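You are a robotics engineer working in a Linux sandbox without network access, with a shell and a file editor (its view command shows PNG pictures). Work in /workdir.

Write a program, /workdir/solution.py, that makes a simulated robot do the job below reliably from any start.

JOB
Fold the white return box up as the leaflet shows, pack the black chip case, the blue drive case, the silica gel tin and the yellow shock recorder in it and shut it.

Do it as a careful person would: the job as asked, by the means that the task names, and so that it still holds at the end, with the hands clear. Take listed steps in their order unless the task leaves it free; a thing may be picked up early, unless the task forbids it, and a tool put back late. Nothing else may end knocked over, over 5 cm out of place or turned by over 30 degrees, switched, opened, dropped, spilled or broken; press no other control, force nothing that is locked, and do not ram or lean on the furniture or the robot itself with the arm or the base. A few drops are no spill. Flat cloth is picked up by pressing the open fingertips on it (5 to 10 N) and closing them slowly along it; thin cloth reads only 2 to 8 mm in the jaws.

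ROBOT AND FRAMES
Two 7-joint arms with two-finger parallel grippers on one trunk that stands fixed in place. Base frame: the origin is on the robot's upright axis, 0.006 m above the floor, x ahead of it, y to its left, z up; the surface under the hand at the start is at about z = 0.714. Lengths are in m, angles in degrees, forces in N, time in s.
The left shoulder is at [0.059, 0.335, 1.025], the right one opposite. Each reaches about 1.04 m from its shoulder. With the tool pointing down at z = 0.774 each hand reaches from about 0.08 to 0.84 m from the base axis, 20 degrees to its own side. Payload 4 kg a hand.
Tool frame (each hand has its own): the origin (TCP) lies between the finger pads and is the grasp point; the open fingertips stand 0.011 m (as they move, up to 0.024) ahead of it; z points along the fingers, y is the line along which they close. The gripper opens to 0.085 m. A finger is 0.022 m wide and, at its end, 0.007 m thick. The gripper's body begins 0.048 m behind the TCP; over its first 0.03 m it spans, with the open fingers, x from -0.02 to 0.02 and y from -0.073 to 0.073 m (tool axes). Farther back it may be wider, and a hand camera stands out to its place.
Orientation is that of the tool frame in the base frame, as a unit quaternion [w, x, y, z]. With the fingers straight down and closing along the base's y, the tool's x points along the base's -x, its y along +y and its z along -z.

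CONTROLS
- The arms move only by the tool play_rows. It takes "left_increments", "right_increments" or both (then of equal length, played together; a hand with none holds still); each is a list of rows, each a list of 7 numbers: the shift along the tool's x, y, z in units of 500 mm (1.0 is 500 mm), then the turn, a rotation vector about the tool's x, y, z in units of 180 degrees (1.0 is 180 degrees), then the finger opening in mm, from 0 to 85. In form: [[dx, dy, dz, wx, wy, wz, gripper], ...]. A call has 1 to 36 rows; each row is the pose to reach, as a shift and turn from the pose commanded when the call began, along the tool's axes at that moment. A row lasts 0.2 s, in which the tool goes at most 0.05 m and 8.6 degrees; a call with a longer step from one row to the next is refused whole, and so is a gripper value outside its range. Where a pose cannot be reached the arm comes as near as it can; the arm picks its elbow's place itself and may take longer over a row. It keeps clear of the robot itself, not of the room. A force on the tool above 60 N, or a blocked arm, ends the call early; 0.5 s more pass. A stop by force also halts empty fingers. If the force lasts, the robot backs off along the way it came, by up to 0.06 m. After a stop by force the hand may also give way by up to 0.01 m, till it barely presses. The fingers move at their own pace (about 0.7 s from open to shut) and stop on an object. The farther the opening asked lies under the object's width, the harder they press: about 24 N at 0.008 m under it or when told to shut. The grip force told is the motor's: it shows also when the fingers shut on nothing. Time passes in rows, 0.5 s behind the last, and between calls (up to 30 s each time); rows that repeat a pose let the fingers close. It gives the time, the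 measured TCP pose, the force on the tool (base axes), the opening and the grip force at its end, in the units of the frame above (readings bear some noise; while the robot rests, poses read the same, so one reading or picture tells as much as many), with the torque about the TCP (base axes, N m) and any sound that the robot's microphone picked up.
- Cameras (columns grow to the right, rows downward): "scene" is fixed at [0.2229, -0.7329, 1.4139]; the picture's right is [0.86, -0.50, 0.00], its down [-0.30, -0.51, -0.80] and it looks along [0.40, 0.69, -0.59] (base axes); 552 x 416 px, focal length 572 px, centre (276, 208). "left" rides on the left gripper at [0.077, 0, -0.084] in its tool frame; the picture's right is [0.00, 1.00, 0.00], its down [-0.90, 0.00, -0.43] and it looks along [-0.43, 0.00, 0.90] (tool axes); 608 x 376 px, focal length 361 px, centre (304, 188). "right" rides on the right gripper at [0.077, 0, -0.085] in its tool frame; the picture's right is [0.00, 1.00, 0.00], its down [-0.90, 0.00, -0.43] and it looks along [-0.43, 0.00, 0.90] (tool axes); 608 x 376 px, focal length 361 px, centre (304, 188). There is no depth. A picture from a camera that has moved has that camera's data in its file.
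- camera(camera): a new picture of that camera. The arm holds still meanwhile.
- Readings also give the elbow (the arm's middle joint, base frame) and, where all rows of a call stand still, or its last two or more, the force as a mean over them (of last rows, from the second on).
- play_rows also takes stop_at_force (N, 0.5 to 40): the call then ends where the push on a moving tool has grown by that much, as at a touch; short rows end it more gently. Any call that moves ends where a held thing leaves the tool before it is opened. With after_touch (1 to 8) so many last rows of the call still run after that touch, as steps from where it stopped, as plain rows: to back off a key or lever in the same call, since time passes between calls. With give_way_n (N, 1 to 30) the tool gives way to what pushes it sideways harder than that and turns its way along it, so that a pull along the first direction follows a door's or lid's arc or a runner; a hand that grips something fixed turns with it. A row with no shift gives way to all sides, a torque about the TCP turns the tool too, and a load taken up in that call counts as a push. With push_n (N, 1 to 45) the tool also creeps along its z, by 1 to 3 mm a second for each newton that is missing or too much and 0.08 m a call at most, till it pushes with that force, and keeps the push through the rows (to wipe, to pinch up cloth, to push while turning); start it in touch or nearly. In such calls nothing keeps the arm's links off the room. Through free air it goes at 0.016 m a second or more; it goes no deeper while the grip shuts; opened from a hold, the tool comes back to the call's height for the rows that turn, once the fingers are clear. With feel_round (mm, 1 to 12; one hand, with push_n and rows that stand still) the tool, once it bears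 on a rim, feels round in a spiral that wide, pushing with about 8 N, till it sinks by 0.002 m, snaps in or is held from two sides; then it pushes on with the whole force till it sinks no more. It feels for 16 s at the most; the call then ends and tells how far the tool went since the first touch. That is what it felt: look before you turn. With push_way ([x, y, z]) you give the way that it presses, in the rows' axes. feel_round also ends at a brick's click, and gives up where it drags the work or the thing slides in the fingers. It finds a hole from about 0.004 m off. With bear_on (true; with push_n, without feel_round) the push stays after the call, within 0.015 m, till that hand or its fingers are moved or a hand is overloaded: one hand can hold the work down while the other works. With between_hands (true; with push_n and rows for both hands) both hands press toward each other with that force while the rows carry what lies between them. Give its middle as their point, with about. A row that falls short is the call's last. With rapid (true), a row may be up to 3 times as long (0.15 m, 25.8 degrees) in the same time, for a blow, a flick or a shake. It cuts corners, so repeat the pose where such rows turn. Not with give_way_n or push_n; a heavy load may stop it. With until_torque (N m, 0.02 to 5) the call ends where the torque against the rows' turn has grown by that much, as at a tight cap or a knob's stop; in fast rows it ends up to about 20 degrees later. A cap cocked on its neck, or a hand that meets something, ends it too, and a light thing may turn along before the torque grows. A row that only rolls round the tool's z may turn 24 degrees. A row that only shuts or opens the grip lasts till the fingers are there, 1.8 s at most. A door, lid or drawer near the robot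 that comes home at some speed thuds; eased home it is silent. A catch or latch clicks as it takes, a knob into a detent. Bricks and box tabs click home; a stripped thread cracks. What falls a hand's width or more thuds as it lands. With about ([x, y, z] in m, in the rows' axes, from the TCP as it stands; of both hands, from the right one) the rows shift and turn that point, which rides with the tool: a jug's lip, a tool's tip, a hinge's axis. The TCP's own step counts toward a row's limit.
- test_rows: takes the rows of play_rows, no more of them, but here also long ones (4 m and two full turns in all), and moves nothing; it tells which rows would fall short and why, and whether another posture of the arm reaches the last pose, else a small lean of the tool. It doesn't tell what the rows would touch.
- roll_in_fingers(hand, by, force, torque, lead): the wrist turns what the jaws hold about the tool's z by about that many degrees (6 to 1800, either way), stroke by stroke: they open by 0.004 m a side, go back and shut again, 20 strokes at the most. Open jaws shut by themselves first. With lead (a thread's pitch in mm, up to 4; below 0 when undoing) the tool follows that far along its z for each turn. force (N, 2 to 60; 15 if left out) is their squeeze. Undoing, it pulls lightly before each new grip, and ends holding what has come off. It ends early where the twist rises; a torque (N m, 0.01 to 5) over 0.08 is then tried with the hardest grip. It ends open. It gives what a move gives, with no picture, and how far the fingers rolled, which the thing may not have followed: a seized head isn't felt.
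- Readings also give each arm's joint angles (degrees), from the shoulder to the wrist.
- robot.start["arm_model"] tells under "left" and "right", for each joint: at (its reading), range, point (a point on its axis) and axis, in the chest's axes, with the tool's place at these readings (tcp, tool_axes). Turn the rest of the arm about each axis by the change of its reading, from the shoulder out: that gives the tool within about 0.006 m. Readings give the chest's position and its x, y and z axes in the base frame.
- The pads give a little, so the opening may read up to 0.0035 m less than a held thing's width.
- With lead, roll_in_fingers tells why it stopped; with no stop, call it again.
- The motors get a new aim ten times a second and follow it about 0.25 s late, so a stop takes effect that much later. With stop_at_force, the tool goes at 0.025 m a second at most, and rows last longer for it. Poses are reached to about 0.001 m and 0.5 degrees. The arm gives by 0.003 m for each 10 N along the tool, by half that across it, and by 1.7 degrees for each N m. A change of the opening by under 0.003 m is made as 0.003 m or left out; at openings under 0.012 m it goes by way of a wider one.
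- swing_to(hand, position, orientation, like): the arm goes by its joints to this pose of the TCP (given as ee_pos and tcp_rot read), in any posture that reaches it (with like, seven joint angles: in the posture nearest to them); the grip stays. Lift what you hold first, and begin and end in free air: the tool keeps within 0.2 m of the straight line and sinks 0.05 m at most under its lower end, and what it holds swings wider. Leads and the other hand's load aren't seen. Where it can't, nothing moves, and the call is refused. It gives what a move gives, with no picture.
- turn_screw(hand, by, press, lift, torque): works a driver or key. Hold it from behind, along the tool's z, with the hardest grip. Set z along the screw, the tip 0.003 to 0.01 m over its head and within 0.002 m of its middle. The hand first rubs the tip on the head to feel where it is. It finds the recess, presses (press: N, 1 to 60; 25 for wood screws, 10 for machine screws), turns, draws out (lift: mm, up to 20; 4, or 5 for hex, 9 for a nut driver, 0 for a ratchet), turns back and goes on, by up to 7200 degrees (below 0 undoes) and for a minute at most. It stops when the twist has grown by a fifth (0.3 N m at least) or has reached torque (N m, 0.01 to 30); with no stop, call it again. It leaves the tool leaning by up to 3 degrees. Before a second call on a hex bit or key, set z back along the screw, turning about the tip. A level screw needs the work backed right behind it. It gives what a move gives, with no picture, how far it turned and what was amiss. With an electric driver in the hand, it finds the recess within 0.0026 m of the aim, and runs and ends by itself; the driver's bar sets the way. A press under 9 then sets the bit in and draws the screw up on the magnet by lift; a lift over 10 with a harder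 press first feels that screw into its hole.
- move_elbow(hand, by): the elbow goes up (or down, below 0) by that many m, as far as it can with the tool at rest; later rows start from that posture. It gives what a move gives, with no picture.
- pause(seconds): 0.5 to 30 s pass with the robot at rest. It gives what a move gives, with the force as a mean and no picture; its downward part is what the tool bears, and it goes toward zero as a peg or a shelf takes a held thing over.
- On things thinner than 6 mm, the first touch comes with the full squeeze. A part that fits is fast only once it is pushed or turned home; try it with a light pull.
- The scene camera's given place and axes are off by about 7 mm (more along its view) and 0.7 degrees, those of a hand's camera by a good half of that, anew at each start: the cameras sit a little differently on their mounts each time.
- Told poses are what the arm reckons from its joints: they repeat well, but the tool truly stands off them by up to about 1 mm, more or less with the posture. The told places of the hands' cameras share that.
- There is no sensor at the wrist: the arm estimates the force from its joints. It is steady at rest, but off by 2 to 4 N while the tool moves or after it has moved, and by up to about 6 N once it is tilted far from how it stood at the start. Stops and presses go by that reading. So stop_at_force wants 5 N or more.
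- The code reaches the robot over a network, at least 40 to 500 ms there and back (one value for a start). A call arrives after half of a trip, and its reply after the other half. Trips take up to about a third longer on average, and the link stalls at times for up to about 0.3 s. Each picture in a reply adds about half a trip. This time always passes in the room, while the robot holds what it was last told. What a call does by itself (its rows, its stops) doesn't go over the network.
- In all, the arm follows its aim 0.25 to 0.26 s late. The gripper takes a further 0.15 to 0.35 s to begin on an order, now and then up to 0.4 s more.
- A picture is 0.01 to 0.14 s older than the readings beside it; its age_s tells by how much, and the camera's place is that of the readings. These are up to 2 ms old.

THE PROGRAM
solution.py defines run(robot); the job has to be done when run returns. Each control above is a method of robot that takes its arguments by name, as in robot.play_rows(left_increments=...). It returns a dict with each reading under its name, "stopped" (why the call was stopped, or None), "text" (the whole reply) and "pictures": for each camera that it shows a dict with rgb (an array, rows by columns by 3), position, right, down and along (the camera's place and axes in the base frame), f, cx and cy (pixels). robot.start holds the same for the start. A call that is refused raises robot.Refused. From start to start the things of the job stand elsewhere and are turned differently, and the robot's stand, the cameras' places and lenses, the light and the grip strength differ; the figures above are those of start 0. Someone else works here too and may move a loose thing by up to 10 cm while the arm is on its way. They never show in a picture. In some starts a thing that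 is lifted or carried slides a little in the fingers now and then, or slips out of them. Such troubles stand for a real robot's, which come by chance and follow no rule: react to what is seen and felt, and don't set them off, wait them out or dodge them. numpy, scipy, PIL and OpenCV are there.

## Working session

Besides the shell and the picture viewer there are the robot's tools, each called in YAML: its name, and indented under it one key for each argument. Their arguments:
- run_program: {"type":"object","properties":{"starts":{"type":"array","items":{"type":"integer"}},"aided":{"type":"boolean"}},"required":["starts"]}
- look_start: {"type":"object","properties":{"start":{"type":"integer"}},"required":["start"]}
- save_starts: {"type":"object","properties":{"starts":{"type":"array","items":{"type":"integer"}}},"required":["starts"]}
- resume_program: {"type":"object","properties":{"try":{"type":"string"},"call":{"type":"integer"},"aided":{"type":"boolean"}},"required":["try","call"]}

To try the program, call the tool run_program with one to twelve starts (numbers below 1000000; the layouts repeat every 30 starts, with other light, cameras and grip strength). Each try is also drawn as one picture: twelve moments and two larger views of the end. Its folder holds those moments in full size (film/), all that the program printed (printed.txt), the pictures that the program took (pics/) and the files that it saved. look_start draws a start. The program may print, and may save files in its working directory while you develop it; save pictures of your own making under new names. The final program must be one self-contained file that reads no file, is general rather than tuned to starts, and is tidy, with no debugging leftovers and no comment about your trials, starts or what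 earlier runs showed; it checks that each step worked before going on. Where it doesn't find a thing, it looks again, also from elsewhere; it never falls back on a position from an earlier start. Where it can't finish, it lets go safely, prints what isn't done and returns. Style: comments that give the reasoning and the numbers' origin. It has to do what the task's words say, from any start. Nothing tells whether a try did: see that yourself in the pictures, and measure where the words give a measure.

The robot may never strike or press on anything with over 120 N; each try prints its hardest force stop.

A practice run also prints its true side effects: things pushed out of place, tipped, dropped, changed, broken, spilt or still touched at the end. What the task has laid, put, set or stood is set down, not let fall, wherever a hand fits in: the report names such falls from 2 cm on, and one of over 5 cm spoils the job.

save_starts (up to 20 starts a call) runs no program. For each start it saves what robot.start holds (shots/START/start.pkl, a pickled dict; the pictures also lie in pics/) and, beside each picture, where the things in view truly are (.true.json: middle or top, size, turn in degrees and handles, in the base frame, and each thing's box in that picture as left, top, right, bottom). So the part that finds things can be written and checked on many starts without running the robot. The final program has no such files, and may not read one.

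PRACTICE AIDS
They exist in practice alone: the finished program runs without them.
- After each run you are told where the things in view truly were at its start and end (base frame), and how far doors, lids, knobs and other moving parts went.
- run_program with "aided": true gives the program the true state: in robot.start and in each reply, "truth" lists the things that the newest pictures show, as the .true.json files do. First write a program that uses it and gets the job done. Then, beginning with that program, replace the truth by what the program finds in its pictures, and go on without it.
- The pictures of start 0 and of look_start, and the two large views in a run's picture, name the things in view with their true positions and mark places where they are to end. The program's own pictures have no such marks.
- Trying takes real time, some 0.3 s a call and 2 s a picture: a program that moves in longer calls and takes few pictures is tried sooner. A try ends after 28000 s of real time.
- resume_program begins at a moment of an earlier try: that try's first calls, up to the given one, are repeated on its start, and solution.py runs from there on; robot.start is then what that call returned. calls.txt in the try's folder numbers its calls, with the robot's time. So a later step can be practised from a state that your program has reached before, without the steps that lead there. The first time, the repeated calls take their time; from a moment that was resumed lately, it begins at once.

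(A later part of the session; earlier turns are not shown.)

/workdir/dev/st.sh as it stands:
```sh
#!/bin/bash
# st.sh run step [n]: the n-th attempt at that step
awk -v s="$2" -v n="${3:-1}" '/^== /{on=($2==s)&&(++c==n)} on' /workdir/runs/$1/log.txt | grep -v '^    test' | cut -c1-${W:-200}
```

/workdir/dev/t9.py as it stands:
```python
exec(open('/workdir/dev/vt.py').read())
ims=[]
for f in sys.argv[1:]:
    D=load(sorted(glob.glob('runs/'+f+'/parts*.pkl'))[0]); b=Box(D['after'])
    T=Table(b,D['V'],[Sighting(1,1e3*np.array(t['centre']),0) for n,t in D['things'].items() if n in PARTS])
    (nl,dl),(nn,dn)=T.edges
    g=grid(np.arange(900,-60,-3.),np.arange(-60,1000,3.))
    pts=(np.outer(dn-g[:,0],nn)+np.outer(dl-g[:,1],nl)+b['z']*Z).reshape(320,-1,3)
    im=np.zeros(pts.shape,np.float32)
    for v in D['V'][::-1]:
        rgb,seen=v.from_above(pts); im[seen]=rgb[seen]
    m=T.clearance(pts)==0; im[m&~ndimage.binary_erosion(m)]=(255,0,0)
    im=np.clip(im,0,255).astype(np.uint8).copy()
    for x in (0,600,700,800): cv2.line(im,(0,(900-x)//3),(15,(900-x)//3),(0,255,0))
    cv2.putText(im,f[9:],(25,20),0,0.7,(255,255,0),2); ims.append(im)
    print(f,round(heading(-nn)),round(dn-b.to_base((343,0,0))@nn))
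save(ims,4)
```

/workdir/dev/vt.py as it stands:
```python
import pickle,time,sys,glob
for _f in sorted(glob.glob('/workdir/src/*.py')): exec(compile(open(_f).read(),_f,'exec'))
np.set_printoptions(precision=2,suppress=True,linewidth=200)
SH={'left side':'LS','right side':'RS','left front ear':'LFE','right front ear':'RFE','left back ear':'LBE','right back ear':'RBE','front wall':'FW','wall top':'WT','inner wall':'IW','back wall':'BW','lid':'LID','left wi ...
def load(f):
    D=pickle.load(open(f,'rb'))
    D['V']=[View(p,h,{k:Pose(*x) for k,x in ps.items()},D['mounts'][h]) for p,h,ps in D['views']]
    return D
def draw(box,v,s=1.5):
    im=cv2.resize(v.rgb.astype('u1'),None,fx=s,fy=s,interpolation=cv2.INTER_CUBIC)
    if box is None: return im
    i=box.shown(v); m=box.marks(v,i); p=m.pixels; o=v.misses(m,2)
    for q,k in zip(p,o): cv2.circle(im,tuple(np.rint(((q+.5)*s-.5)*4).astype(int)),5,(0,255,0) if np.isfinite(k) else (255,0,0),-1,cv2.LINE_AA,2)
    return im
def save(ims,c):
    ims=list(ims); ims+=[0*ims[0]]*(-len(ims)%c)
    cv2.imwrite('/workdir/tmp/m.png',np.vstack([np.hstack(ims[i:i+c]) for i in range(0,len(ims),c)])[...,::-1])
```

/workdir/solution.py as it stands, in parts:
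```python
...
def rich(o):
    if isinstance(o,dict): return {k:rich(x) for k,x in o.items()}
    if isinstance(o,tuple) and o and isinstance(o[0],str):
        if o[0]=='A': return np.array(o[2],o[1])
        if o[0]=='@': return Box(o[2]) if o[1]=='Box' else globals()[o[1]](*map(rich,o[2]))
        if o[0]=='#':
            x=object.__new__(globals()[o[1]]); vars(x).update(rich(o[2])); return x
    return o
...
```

```bash
cd /workdir; dev/st.sh 065_start10 7 | sed 's/ L\[[^]]*\]c-\?[0-9]*//g' | cut -c1-130 | head -48; dev/st.sh 065_start10 7 2| sed 's/ L\[[^]]*\]c-\?[0-9]*//g' | grep -v pic| cut -c1-150 | head -16
```

```text
== 7 locking the front wall t=323.6
  334s r[-173 -56 112] F[-0 -0 -3] g0.0 
  342s r[-56 -54 33] F[1 -1 3] g0.0 FW=86 WT=71 IW=70 
  344s l[33 10 14] F[-1 -1 -1] g0.0 x=523 RFE=90 
  348s l[-150 228 217] F[0 -2 -1] g0.0 x=521 IW=68 LFE=90 
  354s l[-75 56 74] F[-1 -0 2] g85 x=519 IW=66 
  356s l[-76 55 22] F[0 -1 3] g85 
  359s l[-68 56 22] F[0 -1 0] g39 r[-58 -55 30] F[-0 -1 -1] g0.0 y=133 yaw=-16 IW=74  stopped in row 15 (left hand): the held thin
  361s r[-59 -56 31] F[1 -2 -2] g0.0 
  364s l[-80 55 17] F[4 -0 8] g14 x=526 y=139 yaw=-11 FW=89 IW=100 
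  365s l[-81 55 17] F[1 -0 8] g9.1 IW=110 
  369s r[-84 -56 100] F[0 -1 -1] g0.0 
  370s r[-83 -56 65] F[0 -1 -0] g0.0 
  372s r[-83 -54 56] F[-1 -2 10] g0.0 
  373s r[-83 -54 56] F[-1 -2 12] g0.0 
  375s l[-81 55 17] F[3 0 0] g14 IW=106 
  376s r[-83 -54 56] F[-4 -8 30] g0.0 
  377s r[-83 -54 56] F[-2 -5 35] g0.0 
  378s r[-83 -55 55] F[-0 -3 38] g0.0 
  380s l[-80 56 17] F[2 1 -1] g12 
  381s l[-81 56 17] F[2 1 -1] g11.9 
  383s l[-81 55 17] F[2 -3 0] g11.9 
  384s r[-84 -55 56] F[4 5 21] g0.0 
  385s r[-84 -55 56] F[2 1 20] g0.0 
  386s r[-84 -55 56] F[1 -0 18] g0.0 
  387s l[-81 55 17] F[1 -4 2] g11.9 
  388s r[-84 -54 56] F[-4 -8 37] g0.0 
  389s r[-84 -54 55] F[0 -2 38] g0.0 
  390s r[-84 -55 55] F[-1 -4 44] g0.0 
  392s l[-81 55 17] F[1 -2 3] g11.9 
  393s l[-82 55 17] F[1 -1 3] g11.5 
  395s l[-81 56 17] F[-0 -0 0] g11.5 
  396s r[-84 -54 56] F[4 6 24] g0.0 
  397s r[-84 -54 56] F[2 3 21] g0.0 
  398s r[-84 -54 56] F[1 -1 18] g0.0 
  399s l[-81 56 17] F[-1 -1 1] g11.5 
  401s r[-84 -54 55] F[-3 -9 38] g0.0 
  402s r[-84 -54 55] F[-2 -4 43] g0.0 
  402s r[-84 -54 55] F[-1 -2 45] g0.0 
  404s l[-81 56 17] F[0 0 2] g11.5 
  405s l[-82 56 17] F[0 0 2] g11.5 
  407s l[-82 55 17] F[-0 -2 0] g11.2 
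  408s r[-84 -54 56] F[4 6 25] g0.0 
  410s r[-84 -54 56] F[2 2 20] g0.0 
  410s r[-84 -54 56] F[1 1 19] g0.0 
  412s l[-82 55 16] F[-1 -2 1] g11.5 
  413s r[-84 -54 55] F[-4 -9 40] g0.0 
  414s r[-84 -54 55] F[-2 -4 43] g0.0 
== 7 locking the front wall t=439.9
  442s r[-53 -127 171] F[-1 0 -1] g85 
  LOOK True sup 0.96 err [0.5 0.9 -0.0 -0.3] FW 52/52 IW 70/65! 10.5s
  456s r[-58 -271 230] F[-1 0 -2] g85 
  460s l[40 10 19] F[0 -1 4] g0.0 
  461s l[40 10 7] F[-5 2 17] g0.0 
  463s l[40 10 7] F[2 1 28] g0.0 
  464s l[40 10 7] F[4 0 37] g0.0 
  464s l[40 10 7] F[7 -1 38] g0.0 
  471s r[-147 -55 74] F[0 -0 -1] g0.0 
  476s r[-84 -55 55] F[-28 -9 44] g2.4 FW=91 WT=70 IW=45 LFE=104 RFE=104 
  478s l[39 11 16] F[-1 -1 -0] g0.0 x=505 y=142 FW=82 WT=61 IW=68 LFE=89 RFE=89 
  482s l[-150 229 218] F[-0 -0 0] g0.0 x=496 yaw=-13 FW=52 WT=49 IW=65 
  488s l[-76 54 75] F[-1 0 2] g85 
  490s l[-80 56 48] F[-4 2 5] g86 r[-58 -55 31] F[-0 0 -2] g0.0 y=144 FW=47 WT=61 IW=61  stopped in row 6 (left hand): the force on the tool passed it
FAILED lock_front stopped in row 6 (left hand): the force on the tool passed its limit at 60 N (the readings are from after the stop); the commanded p
```

```bash
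cd /workdir; for s in 3 6; do grep -n -B4 "^FAILED" runs/065_start$s/log.txt | cut -c1-330; grep -n "^==" runs/065_start$s/log.txt | tr '\n' ' ' | sed 's/[a-z]//g'; echo; done; grep -n -B12 -m1 "^FAILED" runs/065_start13/log.txt | cut -c1-200
```

```text
305-  756s 
306-  758s l[118 -1 44] F[-2 -0 -1] g0.0 L[-0 25]c-90 r[-54 0 81] F[1 2 1] g50 L[4 0]c-90 LID=92 RBE=93 FL=88 
307-  762s l[85 237 218] F[0 -0 -2] g0.0 L[7 18]c-112 
308-  768s r[-16 -72 218] F[-0 1 1] g85 L[-6 -35]c62 E995 J[1 95 -130 92 -93 -94 176]  right hand out of reach, approached as far as the arm can: row 23 (row 23: joint 7 at its end (1 is at the shoulder); short by 0.006 m and 6.0 degrees)
309:FAILED shut_lid out of reach
1:== 0     =0.0 15:== 1     =37.5 16:== 2     =37.5 41:== 3     =104.7 61:== 4     =159.7 75:== 5     =201.2 97:== 6     =256.9 117:== 7     =313.7 149:== 8      =391.5 165:== 9      =428.2 181:== 10      =462.2 198:== 11      =491.9 214:== 12        =517.2 237:== 13       =566.0 285:== 14    =707.0 313:== 14    =772.6 
328-  880s 
329-  882s l[117 -0 45] F[-0 -1 -1] g0.0 L[0 25]c-90 r[-55 -0 79] F[0 -2 -1] g50 L[4 0]c-90 LBE=93 BW=88 RBE=93 LID=93 FL=87 
330-  887s l[-37 266 219] F[1 0 -1] g0.0 L[5 19]c-103 
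331-  894s r[-17 -71 215] F[-0 -2 1] g85 L[-6 -35]c61 E964 J[-4 99 -138 90 -87 -103 175]  right hand out of reach, approached as far as the arm can: row 23 (row 23: joint 7 at its end (1 is at the shoulder); short by 0.007 m and 8.0 degrees)
332:FAILED shut_lid out of reach
--
343-  PARTS yello 0.66[95 14]e83
344-  917s r[-83 -112 93] F[1 -3 -0] g36 L[-0 -38]c-90 E902 J[-22 108 -121 102 -96 -89 28] 
345-  919s r[-78 -71 49] F[6 -3 22] g41 L[-1 -38]c-89 E898 J[-20 108 -112 103 -92 -80 27] x=508 y=89 RBE=91 FL=88 
346-  925s r[-83 -69 44] F[-3 -2 16] g36 L[0 -38]c-89 E896 J[-20 109 -111 102 -93 -80 28] x=503 
347:FAILED shut_lid the right jaws have missed the card
1:== 0     =0.0 16:== 1     =39.6 17:== 2     =39.6 44:== 3     =119.8 74:== 4     =205.8 88:== 5     =251.9 111:== 6     =317.0 132:== 7     =380.9 173:== 8      =481.6 189:== 9      =519.1 205:== 10      =553.1 221:== 11      =586.6 237:== 12        =617.6 260:== 13       =675.2 308:== 14    =825.0 336:== 14    =900.2 353:== 14    =938.1 
73-  187s l[0 33 20] F[-1 -2 -2] g0.0 L[-0 24]c-90 
74-  189s l[0 31 7] F[-0 3 13] g0.0 L[-0 24]c-90 
75-  190s l[0 31 7] F[0 2 29] g0.0 L[0 25]c-90 
76-  191s l[0 31 7] F[1 2 33] g0.0 L[0 25]c-90 
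77-  192s l[0 31 7] F[-0 -2 33] g0.0 L[0 26]c-90 
78-  195s r[-14 -167 181] F[1 2 0] g85 L[-13 -26]c59 
79-  195s pic12 right 
80-  LOOK True sup 0.97 err [1.4 -1.4 -0.1 0.3] RFE -42/-38 RS 94/94 RBE -39/-38 0.8s
81-  199s r[-103 -155 13] F[-0 0 -2] g0.0 L[-1 -3]c0 
82-  203s r[-50 -71 15] F[0 2 -1] g0.0 L[-1 -3]c-0 RS=84 RFE=157 
83-  209s 
84-  212s r[-114 -63 69] F[0 0 -0] g0.0 L[-1 -3]c-0 RFE=91 
85:FAILED fold_ears right the right arm cannot get there
```

```bash
cd /workdir; cat src/h_lid.py; cat dev/dry.py | head -40
```

```text
# -------------------------------------------------------------------- the lid

UPRIGHT = (72, 18)      # back wall and lid while the wings are bent
SPRUNG_BACK = {'back wall': 42, 'lid': 10}
LID_AT_REST = {'back wall': (0, 80), 'lid': (0, 20)}
# How the right hand holds the front wall: the side that its camera is on, and its lean.
FOR_SLIDING = [(Y, 20), (-Y, 20), (Y, 0), (-Y, 0)]
CLEAR_OF_LID = [(-Y, 38), (-Y, 28)]


def on_lid(wall, lid, distance, y=0, inward=0):
    """A point on the lid, or that far off it, with the back wall and the lid at these angles."""
    return (vec(HALF_X, y, CARD / 2) + BACK_WALL * arc(X, wall) + distance * arc(X, wall + lid)
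            + inward * arc(X, wall + lid + 90))


def lid_angles(box):
    return vec(box['back wall'], box['lid'])


def pinch(bench, hand, thickness):
    """Shuts the jaws on card of that thickness."""
    bench.arms.grip(hand, 0)
    if not -2.2 < bench.arms.at[hand].grip - thickness < 5:
        raise Failed(f'the {hand} jaws have missed the card')


def let_off(bench, hand):
    bench.arms.grip(hand, 26)
    bench.arms.move({hand: [backed(bench.arms.aim[hand], 60)]}, 25)


def grip_front(bench, stances):
    """The right jaws take the front wall, in the first of the stances that they can."""
    grips = [opened(bench.box.pose(vec(-EAR_X, -68, 36), tool(camera, -lean * Y)), 36) for camera, lean in stances]
    _, grip = bench.approach('right', [[[backed(grip, 70)], [grip]] for grip in grips])
    bench.arms.move({'right': grip}, 18)
    pinch(bench, 'right', 10)


def take_tray(bench, stances):
    """Unless the right jaws have the front wall already, looks where it is and takes it."""
    if not bench.arms.holds('right'):
        bench.park('left')
        bench.look('right', vec(0, -20, 0), vec(-30, -20, 300), LID_AT_REST)
        grip_front(bench, stances)


def slide_tray(bench, wrists):
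    """Slides the tray by its front wall to where the wrists can get to these points of the box frame."""
    box, grip = bench.box, bench.arms.aim['right']
    tip, R = box.to_box(tip_of(grip)), box.R.T @ grip.R
    wrists = {**wrists, 'right': wrists.get('right', []) + [box.to_box(wrist_of(grip))]}
    places = box.place + grid(steps(-180, 180, 15), steps(-180, 180, 15), steps(-66, 42, 6))
    # Outside 5 to 25 degrees the hands' last joints come near their ends.
    costs = bench.cost_of_places(places, wrists, 20) + excess(abs(places[:, 2] - 15) - 10) / 2
    for place in places[np.argsort(costs)[:200:10]]:
        way = [box.but(dict(zip(('x', 'y', 'yaw'), box.place + t * (place - box.place))))
               for t in np.linspace(0, 1, 16)]
        path = [between.pose(tip, R) for between in way]
        if bench.arms.can('right', path):
            bench.arms.move({'right': path}, 10)
            bench.box = way[-1]
            break
    if not bench.arms.holds('right'):
        raise Failed('the tray has slipped out of the jaws')


def look_at_lid(bench, *also):
    bench.look('left', vec(90, 30, 40), vec(-90, 110, 330), LID_AT_REST, *({name: (0, 110)} for name in also))


def raise_lid(bench):
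    """Tips the tray so that a finger gets under the lid, and holds the back wall upright for 10 s."""
    def tipped(angle, press=0):
        edge, R = box.to_base((-88, 0, 0)), turn(box.R @ Y, -angle)
        return Pose(edge + R @ (grip.tcp - edge) - press * Z, R @ grip.R, 0)

    def plans():
        # The finger bears on the left wing, so near its crease that this doesn't bend.
        lift = [on_lid(a, 0, np.interp(a, [20, 90], [88, 110]), np.interp(a, [20, 70], [122, 112]),
                       np.interp(a, [20, 90], [-25, -8.5])) for a in steps(24, 90, 6)]
        lift += [on_lid(90, a, 110, 112, -8.5) for a in steps(7, 28, 7)]
        ease = [on_lid(a, (a - 50) * 0.7, 110, np.interp(a, [62, 86], [135, 114]), -12) for a in steps(86, 62, 4)]
        for lean in (0, -12, -24):
            yield [[box.pose(point, tool(-Y, 30 * Y + lean * X)) for point in path] for path in (
                [(225, 168, 12)], [(225, 130, 12)], [(225, 122, 25)], lift, ease + [ease[-1] + vec(10, 70, 0)])]

    arms = bench.arms
    bench.parts.clear()
    take_tray(bench, FOR_SLIDING)
    slide_tray(bench, {'left': [(225, 297, 301), (45, 280, 450)]})
    look_at_lid(bench)
    box, grip = bench.box, arms.aim['right']
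    if box['back wall'] > 30:
        return
    _, under, take, lift, ease = bench.approach('left', plans())
    arms.move({'right': [tipped(a) for a in steps(2, 10, 2)]})
    arms.move({'left': under}, 15)
    arms.move({'left': take, 'right': [tipped(0, 7)]}, 3)
    arms.move({'left': lift})
    arms.wait(10)
    arms.move({'left': ease})
    arms.move({'right': [grip]}, 4)
    box.update(SPRUNG_BACK)
    look_at_lid(bench)
    bench.expect('back wall', 30, 70)


def wing_grip(box, hand, angle, grip=0, lid=UPRIGHT, distance=127, beyond=32):
    """The hand over a wing at that angle, leaning out along it so as to clear the flap."""
    side = SIDE[hand] * Y
    R = turn(Y, (90 - sum(lid)) * sin(angle)) @ turn(Z, SIDE[hand] * angle)
    return opened(box.pose(on_lid(*lid, distance) + WING_Y * side + beyond * R @ side,
                           R @ tool(-side, 25 * side)), grip)


def flap_grip(box, angle, grip=0, lid=UPRIGHT):
    """The hand over the flap at that angle, its fingertips 10 mm from the crease."""
    along = sum(lid) + angle
    return opened(box.pose(on_lid(*lid, LID, 35) + 10 * arc(X, along), tool(-Y, (90 - along) * X)), grip)


def stand_lid(bench):
    """The left jaws take the left wing and stand the lid upright by it.

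    A flat wing leans too far back to be pinched, so the rear pad pushes it upright first.
    """
    arms, box = bench.arms, bench.box
    wing, rest, shares = box['left wing'], lid_angles(box), np.linspace(0, 1, 10)
    flat = wing < 40
    grip, distance = (70, 108) if flat else (50, 127)
    start = [wing_grip(box, 'left', wing, grip, rest, distance, beyond) for beyond in (90, 32)]
    stand = [wing_grip(box, 'left', wing, 0, rest + t * (UPRIGHT - rest), distance) for t in shares]
    upright = wing_grip(box, 'left', wing)
    bench.approach('left', [[start, stand, [wing_grip(box, 'left', a) for a in steps(wing, 156, 7)]]])
    arms.move({'left': start}, 20)
    if flat:
        arms.move({'left': [opened(shifted(pose, -7 * box.R @ X), 70 - 56 * t)
                            for pose, t in zip(stand + [upright], [*shares, 1])]})
        arms.move({'left': [upright]}, 3)
    else:
        pinch(bench, 'left', CARD)
        arms.move({'left': stand})
    pinch(bench, 'left', CARD)
    box['back wall'], box['lid'] = UPRIGHT


def bend_wings_and_flap(bench):
    """Stands the lid upright, and bends each wing and then the flap in the jaws."""
    def roll(hand, first, last):
        return [wing_grip(box, hand, a) for a in np.linspace(first, last, 13)]

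    def leave_wing(hand):
        """Creases have some 8 degrees of friction: let go from the bent side, a wing stays square."""
        arms.grip(hand, 24)
        arms.move({hand: [wing_grip(box, hand, 100, 24, distance=160, beyond=75)]})
        box[hand + ' wing'] = 91

    arms, again = bench.arms, not bench.arms.holds('right')
    if again:
        bench.box.update(SPRUNG_BACK)
    take_tray(bench, FOR_SLIDING)
    slide_tray(bench, {'left': [(184, 270, 420), (13, -57, 480), (-136, 35, 247), (92, 141, 347)],
                       'right': [(-83, -281, 291), (87, -270, 483), (13, 57, 480), (-227, 0, 360)]})
    look_at_lid(bench, *('left wing', 'right wing', 'flap') * again)
    stand_lid(bench)
    let_off(bench, 'right')
    box = bench.box
    _, straddle, _ = bench.approach('right', [[
        [wing_grip(box, 'right', box['right wing'], 50, distance=170, beyond=70)],
        [wing_grip(box, 'right', box['right wing'], 50)], roll('right', box['right wing'], 156)]])
    arms.move({'right': straddle}, 20)
    pinch(bench, 'right', CARD)
    # Past 70 degrees the hands would meet, so they go on in turn.
    arms.move({hand: roll(hand, box[hand + ' wing'], 70) for hand in HANDS})
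    for hand, back in (('right', 70), ('left', 100)):
        arms.move({hand: roll(hand, 70, 156)})
        arms.wait(15)
        arms.move({hand: roll(hand, 156, back)})
    leave_wing('left')

    flap = box['flap']
    over_flap = flap_grip(box, flap, 60)
    _, straddle = bench.approach('left', [[[backed(over_flap, 65)], [over_flap]]])
    arms.move({'left': straddle}, 20)
    pinch(bench, 'left', CARD)
    arms.move({'right': roll('right', 70, 100)})
    leave_wing('right')
    bench.look('right', vec(-20, -20, 30), vec(-80, -70, 300))
    grip_front(bench, CLEAR_OF_LID)
    # With the lid leaning back, the hand can bend the flap that far and still point downward.
    box, leaning = bench.box, vec(48, 12)
    arms.move({'left': [flap_grip(box, flap + t * (60 - flap), 0, UPRIGHT + t * (leaning - UPRIGHT)) for t in np.linspace(0.1, 1, 12)]
               + [flap_grip(box, a, 0, leaning) for a in steps(67, 109, 7)]})
    arms.wait(10)
    arms.move({'left': [flap_grip(box, a, 0, leaning) for a in steps(102, 63, 7)]})
    let_off(bench, 'left')
    box.update({'back wall': 46, 'lid': 11, 'flap': 63})
    look_at_lid(bench, 'flap')
    bench.expect('flap', 50, 100)


def lower_lid(bench):
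    """The left finger swings the lid forward, till the flap hangs just over the front wall."""
    def behind(wall, lid, gap=0, y=78):
        return bench.box.pose(on_lid(wall, lid, 60, y, -8.5 - gap), tool(-Y, 45 * Y))

    arms, rest = bench.arms, lid_angles(bench.box)
    arms.move({'right': [shifted(arms.aim['right'], -6 * Z)]}, 3)
    _, push = bench.approach('left', [[
        [behind(*rest, 22, 150)],
        [behind(*(rest + t * ((90, 25) - rest)), excess(22 - 44 * t)) for t in np.linspace(0, 1, 10)]
        + [behind(90, a) for a in steps(30, 45, 5)]]])
    arms.move({'left': push})
    let_off(bench, 'right')
    arms.move({'left': [behind(90, a) for a in steps(45, 66, 5)]})
    bench.box.update({'back wall': 90, 'lid': 62})
    bench.look('right', vec(-30, -20, 50), vec(-110, -130, 250), {'lid': (40, 85)})
    arms.move({'left': [behind(90, 70)]}, 4)


def is_shut(bench):
    """Looks whether the lid lies flush and hides the parts."""
    bench.park('left')
    bench.look('right', vec(20, 0, 50), vec(-50, -90, 310), {'back wall': (28, 88), 'lid': (0, 96)})
    return bench.box['lid'] > 86 and not bench.note_parts([bench.picture('right')])


def shut_lid(bench):
    """Tucks the flap in behind the front wall and presses the lid down flush.

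    One right fingertip bends the flap in and draws it down, while the left
    hand backs the box.  Then the right hand rocks about that fingertip, so
    that the other one comes down on the lid.
    """
    def tucking(point, lean):
        return box.pose(point, tool(camera, -lean * X), 50, -25 * camera[1])

    def on_flap(lid, flap):
        return on_lid(90, lid, LID) + 24 * arc(X, 90 + lid + flap) + CARD / 2 * arc(X, lid + flap)

    def backing(x, z=44):
        return box.pose(vec(x + FINGER_THICKNESS, 0, z), tool(-Y, 25 * Y))

    if not bench.arms.holds('right'):
        if is_shut(bench):
            return
        grip_front(bench, CLEAR_OF_LID)
    lower_lid(bench)
    arms, box, camera = bench.arms, bench.box, -Y
    # Lid, flap, and how far each hand aims past its place to make up for the arms' give.
    stages = ((69, 72, 1), (70, 82, 2), (71, 92, 3), (71, 100, 4), (75, 100, 4), (79, 100, 4), (80.5, 98, 4))
    _, touch, tuck = bench.approach('right', [[
        [tucking(on_flap(67, 63) + 50 * Z, 30)], [tucking(on_flap(68, 63), 30)],
        [tucking(on_flap(lid, flap) + give * X, 30) for lid, flap, give in stages]]])
    arms.move({'right': touch}, 10)
    arms.move({'left': [shifted(arms.aim['left'], box.R @ vec(5, 0, 25))]}, 8)
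    arms.move({'left': [backing(110, 100), backing(110)]})
    arms.move({'left': [backing(92)]}, 5)
    arms.move({'right': tuck[:4], 'left': [backing(92 - give) for *_, give in stages[:4]]}, 3)
    arms.move({'right': tuck[4:], 'left': [backing(92 - give) for *_, give in stages[4:]]}, 3)
    rocks = ((22, 4), (16, 2), (10, 0), (5, -2), (0, -4), (-4, -4))
    pivot = vec(on_flap(80.5, 98)[0], 0, 57)
    arms.move({'right': [tucking(pivot + give * X, lean) for lean, give in rocks],
               'left': [backing(92 - excess(give)) for _, give in rocks]}, 3)
    arms.wait(5)
    arms.move({'right': [shifted(arms.aim['right'], 25 * Z)], 'left': [backing(110)]}, 5)
    box.update({'back wall': 89, 'lid': 91, 'flap': 88})
    if not is_shut(bench):
        raise Failed('the lid has not stayed shut')


import sys,os
os.chdir('/workdir'); exec(open('solution.py').read()); exec(open(f'runs/{sys.argv[1]}/state{sys.argv[2]}.txt').read()); os.chdir('tmp')
b=rich(pickle.loads(zlib.decompress(base64.b64decode(RESUME[3]))))
class Mock:
    Refused=KeyError
    def __init__(s): s.p=dict(b.arms.aim); s.t=0
    def reply(s):
        r=dict(stopped=None,text='heard: click')
        for h,p in s.p.items():
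            r.update({h+'_ee_pos':p.tcp/1e3,h+'_tcp_rot':np.roll(Rotation.from_matrix(p.R).as_quat(),1),h+'_gripper_width':(p.grip+7.9)/1e3,h+'_wrist_force':[0,0,2*max(0,b.box['z']+3-tip_of(p)[2])],h+'_joint angles':[0]*7,h+'_elbow':[0,0,1.3]})
        return r
    def play_rows(s,**kw):
        for h in HANDS:
            if h+'_increments' in kw:
                rows=np.array(kw[h+'_increments']); r=rows[-1]; p=s.p[h]; assert 0<=rows[:,6].min() and rows[:,6].max()<=85
                s.p[h]=Pose(p.tcp+p.R@r[:3]*500,p.R@Rotation.from_rotvec(r[3:6]*np.pi).as_matrix(),r[6])
        s.t+=len(rows)*.2+.7
        return s.reply()
    def test_rows(s,**kw): return dict(text='')
    def pause(s,seconds): s.t+=seconds; return s.reply()
    def swing_to(s,hand,position,orientation,like):
        s.p[hand]=Pose(1e3*np.array(position),Rotation.from_quat(np.roll(orientation,-1)).as_matrix(),s.p[hand].grip); return s.reply()
m=b.robot=b.arms.robot=Mock(); b.arms.clicks=0; b.arms.take(m.reply())
for k,x in vars(Bench(type('R',(),dict(start=m.reply())))).items(): vars(b).setdefault(k,x)
Arms.bear=lambda *a:None; Bench.picture=lambda s,h:None; Bench.locate=lambda s,*a:True; Bench.note_parts=lambda s,*a:s.parts; Bench.expect=lambda *a:None
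def find_part(part,views,mid,half):
    n=[n for n in PARTS if PARTS[n] is part][0]; return Sighting(1,mid,b.parts[n].yaw if np.linalg.norm(mid-b.parts[n].at)<9 else b.box['yaw']+90)
_pp=plan_packing
def plan_packing(bench,name):
    k,w=_pp(bench,name); x=w[0]; print('   ',v(bench.parts[name].at),k,x.hand,'cost %.0f g%.0f lean %.0f'%(x.cost,x.pick.grip,np.degrees(np.arccos(-x.pick.R[2,2]))),v([heading(p.R[:,0]) for p in x[2:4]])); return k,w
for name,f,*a in STEPS[int(sys.argv[2]):]:
    t0=time.time(); m.t=0
    try: f(b,*a)
    except Failed as e: print('FAILED',e,[x.lineno for x in traceback.extract_tb(e.__traceback__)])
    print(name,'cpu %.1f sim %.0f'%(time.time()-t0,m.t),v(b.box.place))
```

```bash
cd /workdir; awk '$2==14 && $3=="right"' runs/065_start3/joints.txt | head -24; python3 - <<'E'
import glob,collections
m=collections.defaultdict(list)
for f in sorted(glob.glob('runs/065*/joints.txt')):
    d=collections.defaultdict(lambda:9999)
    for l in open(f):
        w=l.split(); d[int(w[1]),w[2]]=min(d[int(w[1]),w[2]],int(w[3]))
    for k in d: m[k].append(d[k])
for k in sorted(m):
    if min(m[k])<1150: print(k,m[k])
E
```

```text
709.8 14 right 1289 446 [10 52 -27 107 -41 27 -59] [388 51 780] [-0.21 0.57 -0.79] [0.28 -0.74 -0.61]
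718.8 14 right 1287 447 [9 52 -27 106 -41 27 -58] [387 51 780] [-0.22 0.58 -0.78] [0.28 -0.73 -0.62]
720.1 14 right 1323 444 [6 45 -25 107 -39 34 -60] [400 16 821] [-0.21 0.58 -0.79] [0.27 -0.74 -0.62]
728.6 14 right 1282 270 [-28 53 -64 139 19 -21 56] [375 -2 916] [0.20 0.84 -0.50] [-0.03 0.52 0.85]
735.6 14 right 1375 461 [44 34 -35 104 -115 -46 -5] [365 126 906] [0.46 0.19 -0.87] [0.39 -0.92 0.01]
737.5 14 right 1356 445 [47 39 -30 107 -106 -41 -16] [365 127 854] [0.46 0.19 -0.87] [0.39 -0.92 -0.00]
745.2 14 right 1344 452 [47 41 -29 106 -104 -39 -17] [377 133 837] [0.46 0.20 -0.87] [0.38 -0.92 -0.01]
747.8 14 right 1331 445 [49 44 -26 107 -98 -38 -24] [374 132 811] [0.46 0.20 -0.87] [0.38 -0.92 -0.01]
750.5 14 right 1231 593 [31 61 -50 73 -136 -68 29] [383 134 801] [-0.06 -0.02 -1.00] [0.38 -0.92 0.00]
758.0 14 right 1243 597 [31 59 -51 72 -137 -71 30] [383 134 826] [-0.06 -0.02 -1.00] [0.38 -0.92 0.00]
767.6 14 right 995 515 [1 95 -130 92 -93 -94 176] [445 76 950] [-0.12 0.58 -0.81] [0.08 0.82 0.57]
768.5 14 right 996 515 [1 95 -129 92 -93 -94 176] [445 76 951] [-0.12 0.57 -0.81] [0.08 0.82 0.57]
772.6 14 right 1084 445 [-18 83 -127 106 -107 -102 174] [419 -106 965] [0.00 0.34 -0.94] [0.00 0.94 0.34]
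777.1 14 right 1017 433 [-8 92 -124 109 -86 -82 162] [437 63 970] [0.08 0.68 -0.72] [0.10 0.72 0.69]
(0, 'left') [1159, 1129, 1263, 1157, 1130, 1247, 1153, 1180]
(0, 'right') [1156, 1197, 1149, 1168, 1180, 1142, 1150, 1136]
(2, 'right') [1243, 1269, 1160, 1269, 1264, 1149, 1277, 1265]
(3, 'right') [1190, 1233, 1118, 1239, 1214, 1121, 1245, 1215]
(5, 'right') [1202, 1211, 1124, 1198, 1215, 1129, 1227, 1225]
(6, 'right') [1185, 1270, 1229, 1260, 1095, 1296, 1206]
(7, 'left') [1310, 1201, 1225, 1215, 1122, 1204, 1226]
(7, 'right') [1242, 1212, 1217, 1311, 1149, 1308, 1259]
(8, 'left') [1336, 1363, 1297, 1332, 1147, 1322, 1331]
(10, 'right') [1215, 1192, 1187, 1222, 1149, 1214, 1297]
(12, 'left') [1166, 1129, 1121, 1103, 1018, 1084, 1090]
(13, 'left') [1003, 1066, 1024, 956, 1118, 1202, 1179]
(14, 'left') [1246, 1229, 1292, 1147, 1074, 1135, 1079]
(14, 'right') [1255, 1261, 995, 1234, 1183, 896, 1223]
```

```bash
cd /workdir; python3 - <<'E'
import glob,collections,re
for f in sorted(glob.glob('runs/065*/joints.txt')):
    d=collections.defaultdict(list)
    for l in open(f):
        w=l.split(); J=[int(x) for x in re.search(r'\[(.*?)\]',l).group(1).split()]
        if J[5]<-5 or abs(J[6])>150: d[int(w[1]),w[2][0]].append((J[4],J[5],J[6]))
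    print(f[9:-11],*[f"{k[0]}{k[1]}x{len(x)}{x[-1]}" for k,x in d.items()])
E
awk '($2==13||$2==14) && $3=="left"' runs/065_start5/joints.txt | cut -c1-100; grep -h "PARTS" runs/065*/log.txt | grep -o "[a-z]* 0\.[0-9]*" | sort | awk '{a[$1]=a[$1]" "$2; n[$1]++} END{for(k in a) print k, n[k], substr(a[k],1,60)}'
```

```text
start1 13lx1(10, -28, -13)
start10 6rx2(20, -10, 44) 7rx3(66, 52, 162) 13lx1(-10, -35, 14)
start13 2lx3(35, -9, -50) 3lx1(35, -7, -50) 5lx22(48, -13, -67)
start3 6rx2(11, -19, 36) 7rx2(58, 52, 166) 13lx1(0, -28, -3) 14lx4(-68, 33, 154) 14rx11(-86, -82, 162)
start4 13lx1(16, -30, -23)
start5 2lx9(21, -16, -26) 3lx1(20, -15, -25) 4lx1(53, 30, -161) 10rx2(40, -10, -28) 13lx1(52, 97, -154) 14rx3(-42, -16, -71)
start6 14rx19(-85, -87, 167)
start8
557.3 13 left 1209 287 [-53 65 -111 136 91 51 -28] [436 157 973] [0.46 -0.55 -0.70] [0.13 -0.74 0.66
561.5 13 left 1118 463 [-49 78 -95 102 72 68 13] [559 278 856] [0.18 -0.38 -0.91] [0.37 -0.83 0.42]
562.9 13 left 1123 483 [-41 77 -93 98 74 67 9] [584 224 856] [0.18 -0.38 -0.91] [0.37 -0.83 0.42]
565.7 13 left 1184 419 [-42 69 -99 111 69 66 -5] [495 185 914] [0.17 -0.38 -0.91] [0.37 -0.83 0.42]
566.9 13 left 1182 426 [-42 69 -99 110 69 66 -4] [502 188 913] [0.17 -0.39 -0.91] [0.37 -0.83 0.42]
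568.0 13 left 1182 426 [-42 69 -99 110 69 66 -4] [503 188 913] [0.17 -0.39 -0.91] [0.37 -0.83 0.42]
580.6 13 left 1334 388 [-16 44 -78 117 77 65 -102] [477 147 913] [0.42 0.03 -0.91] [0.90 0.06 0.42]
605.9 13 left 1274 607 [15 54 -51 70 52 97 -154] [518 105 912] [0.01 0.42 -0.91] [0.02 0.91 0.42]
624.8 13 left 1329 460 [1 44 -66 104 68 77 -125] [485 126 913] [0.34 0.24 -0.91] [0.75 0.51 0.42]
626.5 13 left 1330 458 [1 44 -66 104 68 77 -126] [485 126 914] [0.35 0.24 -0.91] [0.75 0.51 0.42]
627.5 13 left 1348 463 [4 41 -69 103 63 81 -127] [449 102 946] [0.35 0.23 -0.91] [0.75 0.51 0.42]
631.5 13 left 1256 625 [-4 58 -90 64 60 103 3] [545 94 1025] [-0.00 -0.00 -1.00] [0.41 -0.91 0.00]
633.1 13 left 1228 597 [-6 62 -88 72 63 97 -1] [545 93 960] [-0.00 0.00 -1.00] [0.42 -0.91 -0.00]
635.3 13 left 1228 597 [-6 62 -88 72 62 97 -1] [545 92 961] [-0.00 -0.00 -1.00] [0.41 -0.91 -0.00]
662.9 13 left 1213 437 [27 64 -38 109 115 105 -66] [601 120 901] [0.89 0.41 -0.19] [0.41 -0.91 -0.00
675.4 13 left 1306 516 [1 49 -59 92 79 73 -18] [615 126 922] [0.49 0.23 -0.84] [0.42 -0.91 -0.00]
677.0 13 left 1306 515 [2 49 -59 92 79 73 -18] [615 126 923] [0.49 0.23 -0.84] [0.42 -0.91 -0.00]
678.2 13 left 1336 518 [3 43 -62 91 74 77 -16] [584 112 973] [0.49 0.23 -0.84] [0.42 -0.91 0.00]
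680.9 13 left 1330 282 [-61 44 -97 136 88 23 -27] [431 156 974] [0.46 -0.54 -0.70] [0.14 -0.74 0.66]
686.6 14 left 1074 425 [-57 84 -79 109 70 35 24] [559 244 796] [0.29 -0.64 -0.71] [0.30 -0.64 0.71]
690.2 14 left 1167 320 [-44 71 -76 129 110 26 -36] [469 124 832] [0.29 -0.64 -0.71] [0.29 -0.65 0.70
695.5 14 left 1131 306 [-43 76 -77 132 118 32 -42] [454 118 815] [0.29 -0.64 -0.71] [0.29 -0.64 0.71
703.7 14 left 1111 290 [-42 79 -78 135 123 37 -48] [445 114 812] [0.31 -0.63 -0.71] [0.31 -0.63 0.71
713.0 14 left 1147 297 [-43 74 -80 134 117 34 -45] [450 116 837] [0.31 -0.64 -0.71] [0.31 -0.63 0.71
714.9 14 left 1172 466 [-20 70 -70 102 80 43 -15] [558 74 778] [0.18 -0.38 -0.91] [0.40 -0.81 0.42]
716.3 14 left 1181 453 [-19 69 -70 104 82 42 -19] [542 67 778] [0.18 -0.38 -0.91] [0.40 -0.81 0.42]
719.1 14 left 1183 451 [-19 69 -69 105 82 42 -20] [541 66 779] [0.19 -0.38 -0.91] [0.40 -0.81 0.42]
721.6 14 left 1183 451 [-19 69 -69 105 82 42 -20] [540 66 779] [0.19 -0.38 -0.91] [0.40 -0.81 0.42]
724.4 14 left 1181 453 [-19 69 -69 105 82 42 -19] [542 67 779] [0.18 -0.38 -0.91] [0.40 -0.81 0.42]
731.8 14 left 1175 465 [-20 70 -70 102 80 43 -15] [558 75 778] [0.18 -0.38 -0.91] [0.40 -0.81 0.42]
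735.5 14 left 1221 426 [-56 63 -104 110 49 76 34] [421 274 953] [-0.00 -0.34 -0.94] [0.00 -0.94 0.34
0.86 3    
0.87 4     
0.78 2   
yello 33  0.66 0.70 0.70 0.71 0.76 0.76 0.76 0.77 0.79 0.79 0.79 0.79
0.79 2   
silic 31  0.72 0.85 0.86 0.87 0.88 0.89 0.89 0.90 0.90 0.90 0.90 0.90
0.71 1  
0.81 1  
0.82 4     
0.83 2   
black 29  0.77 0.83 0.84 0.85 0.86 0.88 0.89 0.90 0.90 0.91 0.91 0.91
0.84 3    
0.85 6       
```

```bash
cd /workdir; cat src/c_scene.py; cat > tmp/q2.py <<'E'
import sys,os
os.chdir('/workdir'); exec(open('solution.py').read()); exec(open(f'runs/{sys.argv[1]}/state{sys.argv[2]}.txt').read()); os.chdir('tmp')
bench=b=rich(pickle.loads(zlib.decompress(base64.b64decode(RESUME[3]))))
E
python3 dev/t9.py 065_start13
```

```text
# -------------------------------------------------------- the parts, the table

# face: rectangles (colour, length, width, shift across), each painted over the one before
Part = namedtuple('Part', 'length width round face')
PART_HEIGHT = 17
PARTS = {
    'black chip case': Part(51, 51, False, [('dark', 51, 51, 0), ('light', 37, 32, 0), ('red', 37, 6, 13)]),
    'blue drive case': Part(68, 32, False, [('plain', 76, 40, 0), ('blue', 68, 32, 0), ('plain', 51, 23, 0)]),
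    'silica gel tin': Part(46, 46, True, [('plain', 38, 30, 0), ('orange', 30, 19, 0)]),
    'yellow shock recorder': Part(60, 36, False,
                                  [('plain', 68, 44, 0), ('yellow', 60, 36, 0), ('plain', 43, 21, 0)]),
}
HUES = {'red': (2, 10), 'orange': (19, 11), 'yellow': (44, 12), 'blue': (224, 20)}
Sighting = namedtuple('Sighting', 'score at yaw')


def level_square(middle, half, step):
    ticks = steps(-half, half, step)
    return middle + grid(ticks, ticks, [0]).reshape(len(ticks), len(ticks), 3)


def colours_of(rgb, step):
    """For each colour's name, how well each pixel (step mm wide) answers to it, from 0 to 1."""
    hue, saturation, value = cv2.split(cv2.cvtColor(rgb + 10, cv2.COLOR_RGB2HSV))
    # Glare pales a colour but leaves the difference between its channels.
    vivid = np.clip(np.maximum((saturation - 0.24) / 0.2, (saturation * value - 25) / 20), 0, 1)
    colours = {name: vivid * np.clip(2.5 - 2 * abs(wrap(hue - middle)) / width, 0, 1)
               for name, (middle, width) in HUES.items()}
    light = np.clip((value / ndimage.maximum_filter(value, int(30 / step)) - 0.45) / 0.2, 0, 1)
    return {**colours, 'plain': 1 - vivid, 'light': light * (1 - vivid), 'dark': 1 - light}


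def match_face(part, view, middle, half, step, yaws):
    """The best sighting of the part's top in a level square round middle."""
    points = level_square(middle, half, step)
    rgb, seen = view.from_above(points)
    colours = colours_of(rgb, step)
    best = Sighting(0, middle, 0)
    for yaw in yaws:
        along, across, _ = np.moveaxis(level_square(0, 42, step) @ turn(Z, yaw), 2, 0)
        taken, score = np.zeros(along.shape, bool), 1
        for colour, length, width, shift in part.face[::-1]:
            zone = (abs(along) < length / 2) & (abs(across - shift) < width / 2) & ~taken
            taken |= zone
            score = score * abs(cv2.filter2D(colours[colour] * seen, -1, zone / zone.sum(),
                                             borderType=cv2.BORDER_CONSTANT)) ** (1 / len(part.face))
        if score.max() > best.score:
            best = Sighting(score.max(), points.reshape(-1, 3)[score.argmax()], yaw)
    return best


def find_part(part, views, middle, half):
    """Where the views show the part's top, which is level with middle; None if nowhere."""
    sightings = []
    for view in views:
        rough = match_face(part, view, middle, half, 3, range(0, 360, 15))
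        sightings.append(match_face(part, view, rough.at, 54, 1, rough.yaw + steps(-12, 12, 2)))
    best = max(sightings, key=lambda sighting: sighting.score)
    return best if best.score > 0.66 else None


class Table:
    """The table's near and left edges, and whatever else lies on it round the flat blank."""

    STEP = 3
    DEPTH = 700     # measured in pictures; a raised board stands over the far edge

    def __init__(self, box, views, sightings):
        self.points = level_square(box.origin, 600, self.STEP)
        flat = self.points.reshape(-1, 3)
        known = box.hides(box.origin + 1e6 * Z, flat).reshape(self.points.shape[:2])
        known = ndimage.binary_dilation(known, iterations=3)
        pictures = [view.from_above(self.points) for view in views]
        pictures = [(rgb, seen & ~known) for rgb, seen in pictures]
        self.edges = self.find_edges(box, pictures)
        for sighting in sightings:
            known |= np.linalg.norm((self.points - sighting.at)[..., :2], axis=2) < 60
        top = (self.margin(self.points) > 25) & ~known
        taken = np.zeros(top.shape, bool)
        for rgb, seen in pictures:
            grey = rgb.mean(2)
            unlike = (colours_of(rgb, self.STEP)['plain'] < 0.3) | (grey > 1.6 * np.median(grey[seen & top]))
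            taken |= ndimage.binary_opening(unlike & seen & top, iterations=3)
        self.free = self.STEP * ndimage.distance_transform_edt(~taken)

    def find_edges(self, box, pictures):
        """(outward normal, distance) of two white rims at right angles to each other."""
        ridges = []
        for rgb, seen in pictures:
            bright = np.log(rgb.mean(2) + 5)
            ridge = bright - ndimage.grey_opening(bright, 9)
            ridges.append(self.points[(ridge > 0.15) & ndimage.binary_erosion(seen, iterations=2)])
        ridges = np.concatenate(ridges) - box.origin

        def best_line(angle):
            normal = turn(Z, angle) @ X
            counts, limits = np.histogram(ridges @ normal, steps(0, 600, 2))
            counts = np.convolve(counts, [-0.5] * 6 + [1] * 6 + [-0.5] * 6, 'same')
            return counts.max(), (normal, box.origin @ normal + limits[counts.argmax()] + 6)

        corners = [(best_line(angle + 90), best_line(angle + 180))
                   for angle in box['yaw'] + steps(-45, 45, 0.5)]
        return [edge for _, edge in max(corners, key=lambda pair: pair[0][0] + pair[1][0])]

    def margin(self, points):
        """How far the points lie inside the table's edges."""
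        return np.min([distance - points @ normal for normal, distance in self.edges], 0)

    def short_of_board(self, points):
        normal, distance = self.edges[1]
        return self.DEPTH - (distance - points @ normal)

    def brink(self, points):
        """From 0 to 1, how likely a fingertip set down just outside these points slips off the table."""
        return np.interp(self.margin(points), [-14, -6, 16, 24], [0, 1, 1, 0])

    def clearance(self, points):
        """How far the points lie from things that are not part of the job."""
        cells = np.rint((points - self.points[0, 0])[..., :2] / self.STEP).astype(int)
        return self.free[tuple(np.moveaxis(np.clip(cells, 0, len(self.free) - 1), -1, 0))]


065_start13 45 467
```

```bash
cd /workdir; cat src/g_pack.py; grep -H "PARTS" runs/0[56]*/log.txt | grep "yello 0.[67][0-5]\|yello 0.6" | cut -c1-170; ls runs/065_start6/parts* runs/065_start6/pics | tail -8
```

```text
# -------------------------------------------------------------------- packing
# The flap will sweep down to x = -60 and the wings to y = 92, so the parts keep inside that.

SPOTS = grid([-28, 38], [-39, 39], [CARD])
OVER_THE_WALLS = 66 * Z
Way = namedtuple('Way', 'cost hand pick put')


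def gripping(foot, closing, lean, width):
    """The hand round a part, closing along that heading and leaning across it."""
    camera = turn(Z, closing) @ Y
    R = tool(camera, lean * camera)
    return Pose(foot + 12 * level(R[:, 2]) + (2.5 + dip(R)) * Z - tip_ahead(width) * R[:, 2], R, width)


def in_box(bench, name):
    return (abs(bench.box.to_box(bench.parts[name].at)[:2]) < [HALF_X - 10, HALF_Y - 10]).all()


def ways_to_pack(bench, name, spot):
    """The ways to take the part and set it down at that spot, best first."""
    def cost(hand, pose, play):
        return strain(hand, wrist_of(pose)) * 2 + bench.crowding(opened(pose, min(pose.grip + play, OPEN)), name)

    part, sighting, box = PARTS[name], bench.parts[name], bench.box
    foot = level(sighting.at) + (box['z'] + CARD * in_box(bench, name)) * Z
    ways = []
    for hand in HANDS:
        for across, lean in grid(range(0, 360, 30 if part.round else 90), [0, -12, 12, -24, 24, -36]):
            pick = gripping(foot, sighting.yaw + across, lean, part.width if across % 180 else part.length)
            if stretch(hand, pick) > REACH - 15:
                continue
            picking = cost(hand, pick, 20) + abs(lean) / 6 + excess(pick.grip - 51) / 3 + 3 * (hand == 'left')
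            for closing in range(0, 360, 90):
                put = gripping(box.to_base(spot), box['yaw'] + closing, lean, pick.grip)
                lengthwise = (closing - across) % 180 == 0
                rolls = [lean_and_roll(hand, pose)[1] for pose in (pick, put)]
                ways.append(Way(picking + cost(hand, put, 8) + abs(rolls[1] - rolls[0]) / 60
                                + excess(np.abs(rolls).max() - 100) / 20
                                + lengthwise * excess(part.length - 51) * (1 if spot[0] < 0 else 0.2),
                                hand, pick, put))
    return sorted(ways, key=lambda way: way.cost)


def plan_packing(bench, name):
    """The ways to pack this part at the spot that leaves the best ones for the others."""
    waiting = [other for other in bench.parts if other not in bench.packed]
    free = [k for k in range(len(SPOTS)) if k not in bench.packed.values()]
    ways = [[ways_to_pack(bench, other, SPOTS[k]) for k in free] for other in waiting]
    _, choices = linear_sum_assignment([[each[0].cost if each else 1000 for each in row] for row in ways])
    choice = choices[waiting.index(name)]
    if not ways[waiting.index(name)][choice]:
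        raise Failed(f'the {name} is out of reach')
    return free[choice], ways[waiting.index(name)][choice]


def survey(bench, name):
    """Looks at the box and the parts from high up, and from elsewhere until that part is seen."""
    last_seen = level(bench.box.to_box(bench.parts[name].at)) if name in bench.parts else -200 * Y
    for hand, target in (('right', 0.8 * last_seen), ('left', vec(0, -40, 0)), ('right', vec(-150, -150, 0)),
                         ('right', vec(120, -200, 0)), ('right', vec(0, -320, 0))):
        bench.park(OTHER[hand])
        known, view = bench.box, bench.view(hand, target, 430 * Z)
        moved = not bench.locate([view]) or np.linalg.norm(bench.box.place - known.place) > 7
        if moved:
            bench.look(hand, 0 * X, 300 * Z)
        else:
            bench.box = known   # the near view that this came from is the more exact one
        if name in bench.note_parts([view]):
            return
    raise Failed(f'the {name} is not found')


def look_at_part(bench, hand, name, foot):
    """Finds the part near that place and tells how far off it lies.

    It looks from where the hand is, and then from beside there, since a label may glare.
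    """
    here = bench.arms.aim[hand]
    for aside in (0, 50, -50):
        if aside:
            bench.arms.move({hand: [shifted(here, 20 * Z), shifted(here, 20 * Z + aside * here.R[:, 1])]})
        sighting = find_part(PARTS[name], [bench.picture(hand)], foot + PART_HEIGHT * Z, 90)
        if aside:
            bench.arms.move({hand: [shifted(here, 20 * Z), here]})
        if sighting:
            bench.parts[name] = sighting
            return level(sighting.at - foot)
    raise Failed(f'the {name} is not where it should be')


def pack(bench, name):
    """Carries the part just over the walls and sets it down on the box's floor."""
    def plan(way):
        pick, put, shut = way.pick, way.put, way.pick.grip - 8
        swing = lean_and_roll(hand, put)[1] - lean_and_roll(hand, pick)[1]
        wide = opened(pick, min(pick.grip + 20, OPEN))
        return [[shifted(wide, OVER_THE_WALLS)], [wide], [pick],
                [Pose(pick.tcp + t * level(put.tcp - pick.tcp) + OVER_THE_WALLS, turn(Z, t * swing) @ pick.R, shut)
                 for t in np.linspace(0, 1, 5)], [opened(put, shut)]]

    arms = bench.arms
    survey(bench, name)
    spot, ways = plan_packing(bench, name)
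    hand, planned = ways[0].hand, bench.parts[name]
    bench.park(OTHER[hand])
    _, (wide,), (pick,), carry, down = bench.approach(hand, [plan(way) for way in ways[:20] if way.hand == hand])
    off = look_at_part(bench, hand, name, planned.at - PART_HEIGHT * Z)
    turned = not PARTS[name].round and abs(wrap(bench.parts[name].yaw - planned.yaw, 180)) > 10
    if np.linalg.norm(off) > 10 or turned:
        raise Failed(f'the {name} has been moved')
    arms.move({hand: [shifted(wide, off + 25 * Z), shifted(wide, off)]}, 14)
    arms.grip(hand, carry[0].grip)
    if not -5 < arms.at[hand].grip - pick.grip < 4:
        raise Failed(f'the {name} is not in the jaws')
    try:
        arms.move({hand: carry}, 30, carrying=True)
        arms.move({hand: [shifted(down[0], 12 * Z), shifted(down[0], 6 * Z)] + down}, 20, carrying=True)
    except Failed:
        if arms.holds(hand):
            up = shifted(arms.aim[hand], (carry[0].tcp - arms.aim[hand].tcp) * Z)
            arms.move({hand: [up, carry[0], opened(pick, carry[0].grip)]}, 12)
        raise
    arms.grip(hand, pick.grip + 8)
    arms.move({hand: [shifted(arms.aim[hand], 90 * Z)]}, 25)
    if np.linalg.norm(look_at_part(bench, hand, name, bench.box.to_base(SPOTS[spot]))) > 10:
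        raise Failed(f'the {name} is not in its place')
    bench.packed[name] = spot


runs/053_start12/log.txt:  PARTS black 0.89[-192 -168]e2 blue  0.86[-130 -203]e2 silic 0.91[10 -231]e1 yello 0.75[117 -300]e2
runs/053_start12/log.txt:  PARTS blue  0.87[-73 -222]e3 silic 0.70[61 -247]e7 yello 0.74[172 -320]e4
runs/053_start24/log.txt:  PARTS black 0.89[-205 -168]e1 blue  0.83[-92 -191]e2 silic 0.89[-23 -206]e1 yello 0.75[102 -213]e2
runs/055_start2/log.txt:  PARTS blue  0.87[19 -209]e1 silic 0.93[82 -202]e2 yello 0.73[197 -190]e3
runs/055_start9/log.txt:  PARTS black 0.93[-182 -148]e0 blue  0.85[-169 -219]e1 silic 0.93[-56 -240]e0 yello 0.75[131 -215]e2
runs/065_start1/log.txt:  PARTS black 0.94[-173 -184]e1 blue  0.84[-68 -211]e1 silic 0.88[185 -190]e0 yello 0.70[102 -208]e1
runs/065_start1/log.txt:  PARTS black 0.94[-170 -99]e1 blue  0.83[-68 -211]e1 silic 0.87[185 -190]e0 yello 0.70[102 -208]e1
runs/065_start4/log.txt:  PARTS black 0.92[-125 -205]e0 blue  0.86[-17 -204]e2 silic 0.90[137 -197]e0 yello 0.71[216 -202]e1
runs/065_start6/log.txt:  PARTS yello 0.66[95 14]e83
431_right.json
431_right.png
432_right.json
432_right.png
449_right.json
449_right.png
450_right.json
450_right.png
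```

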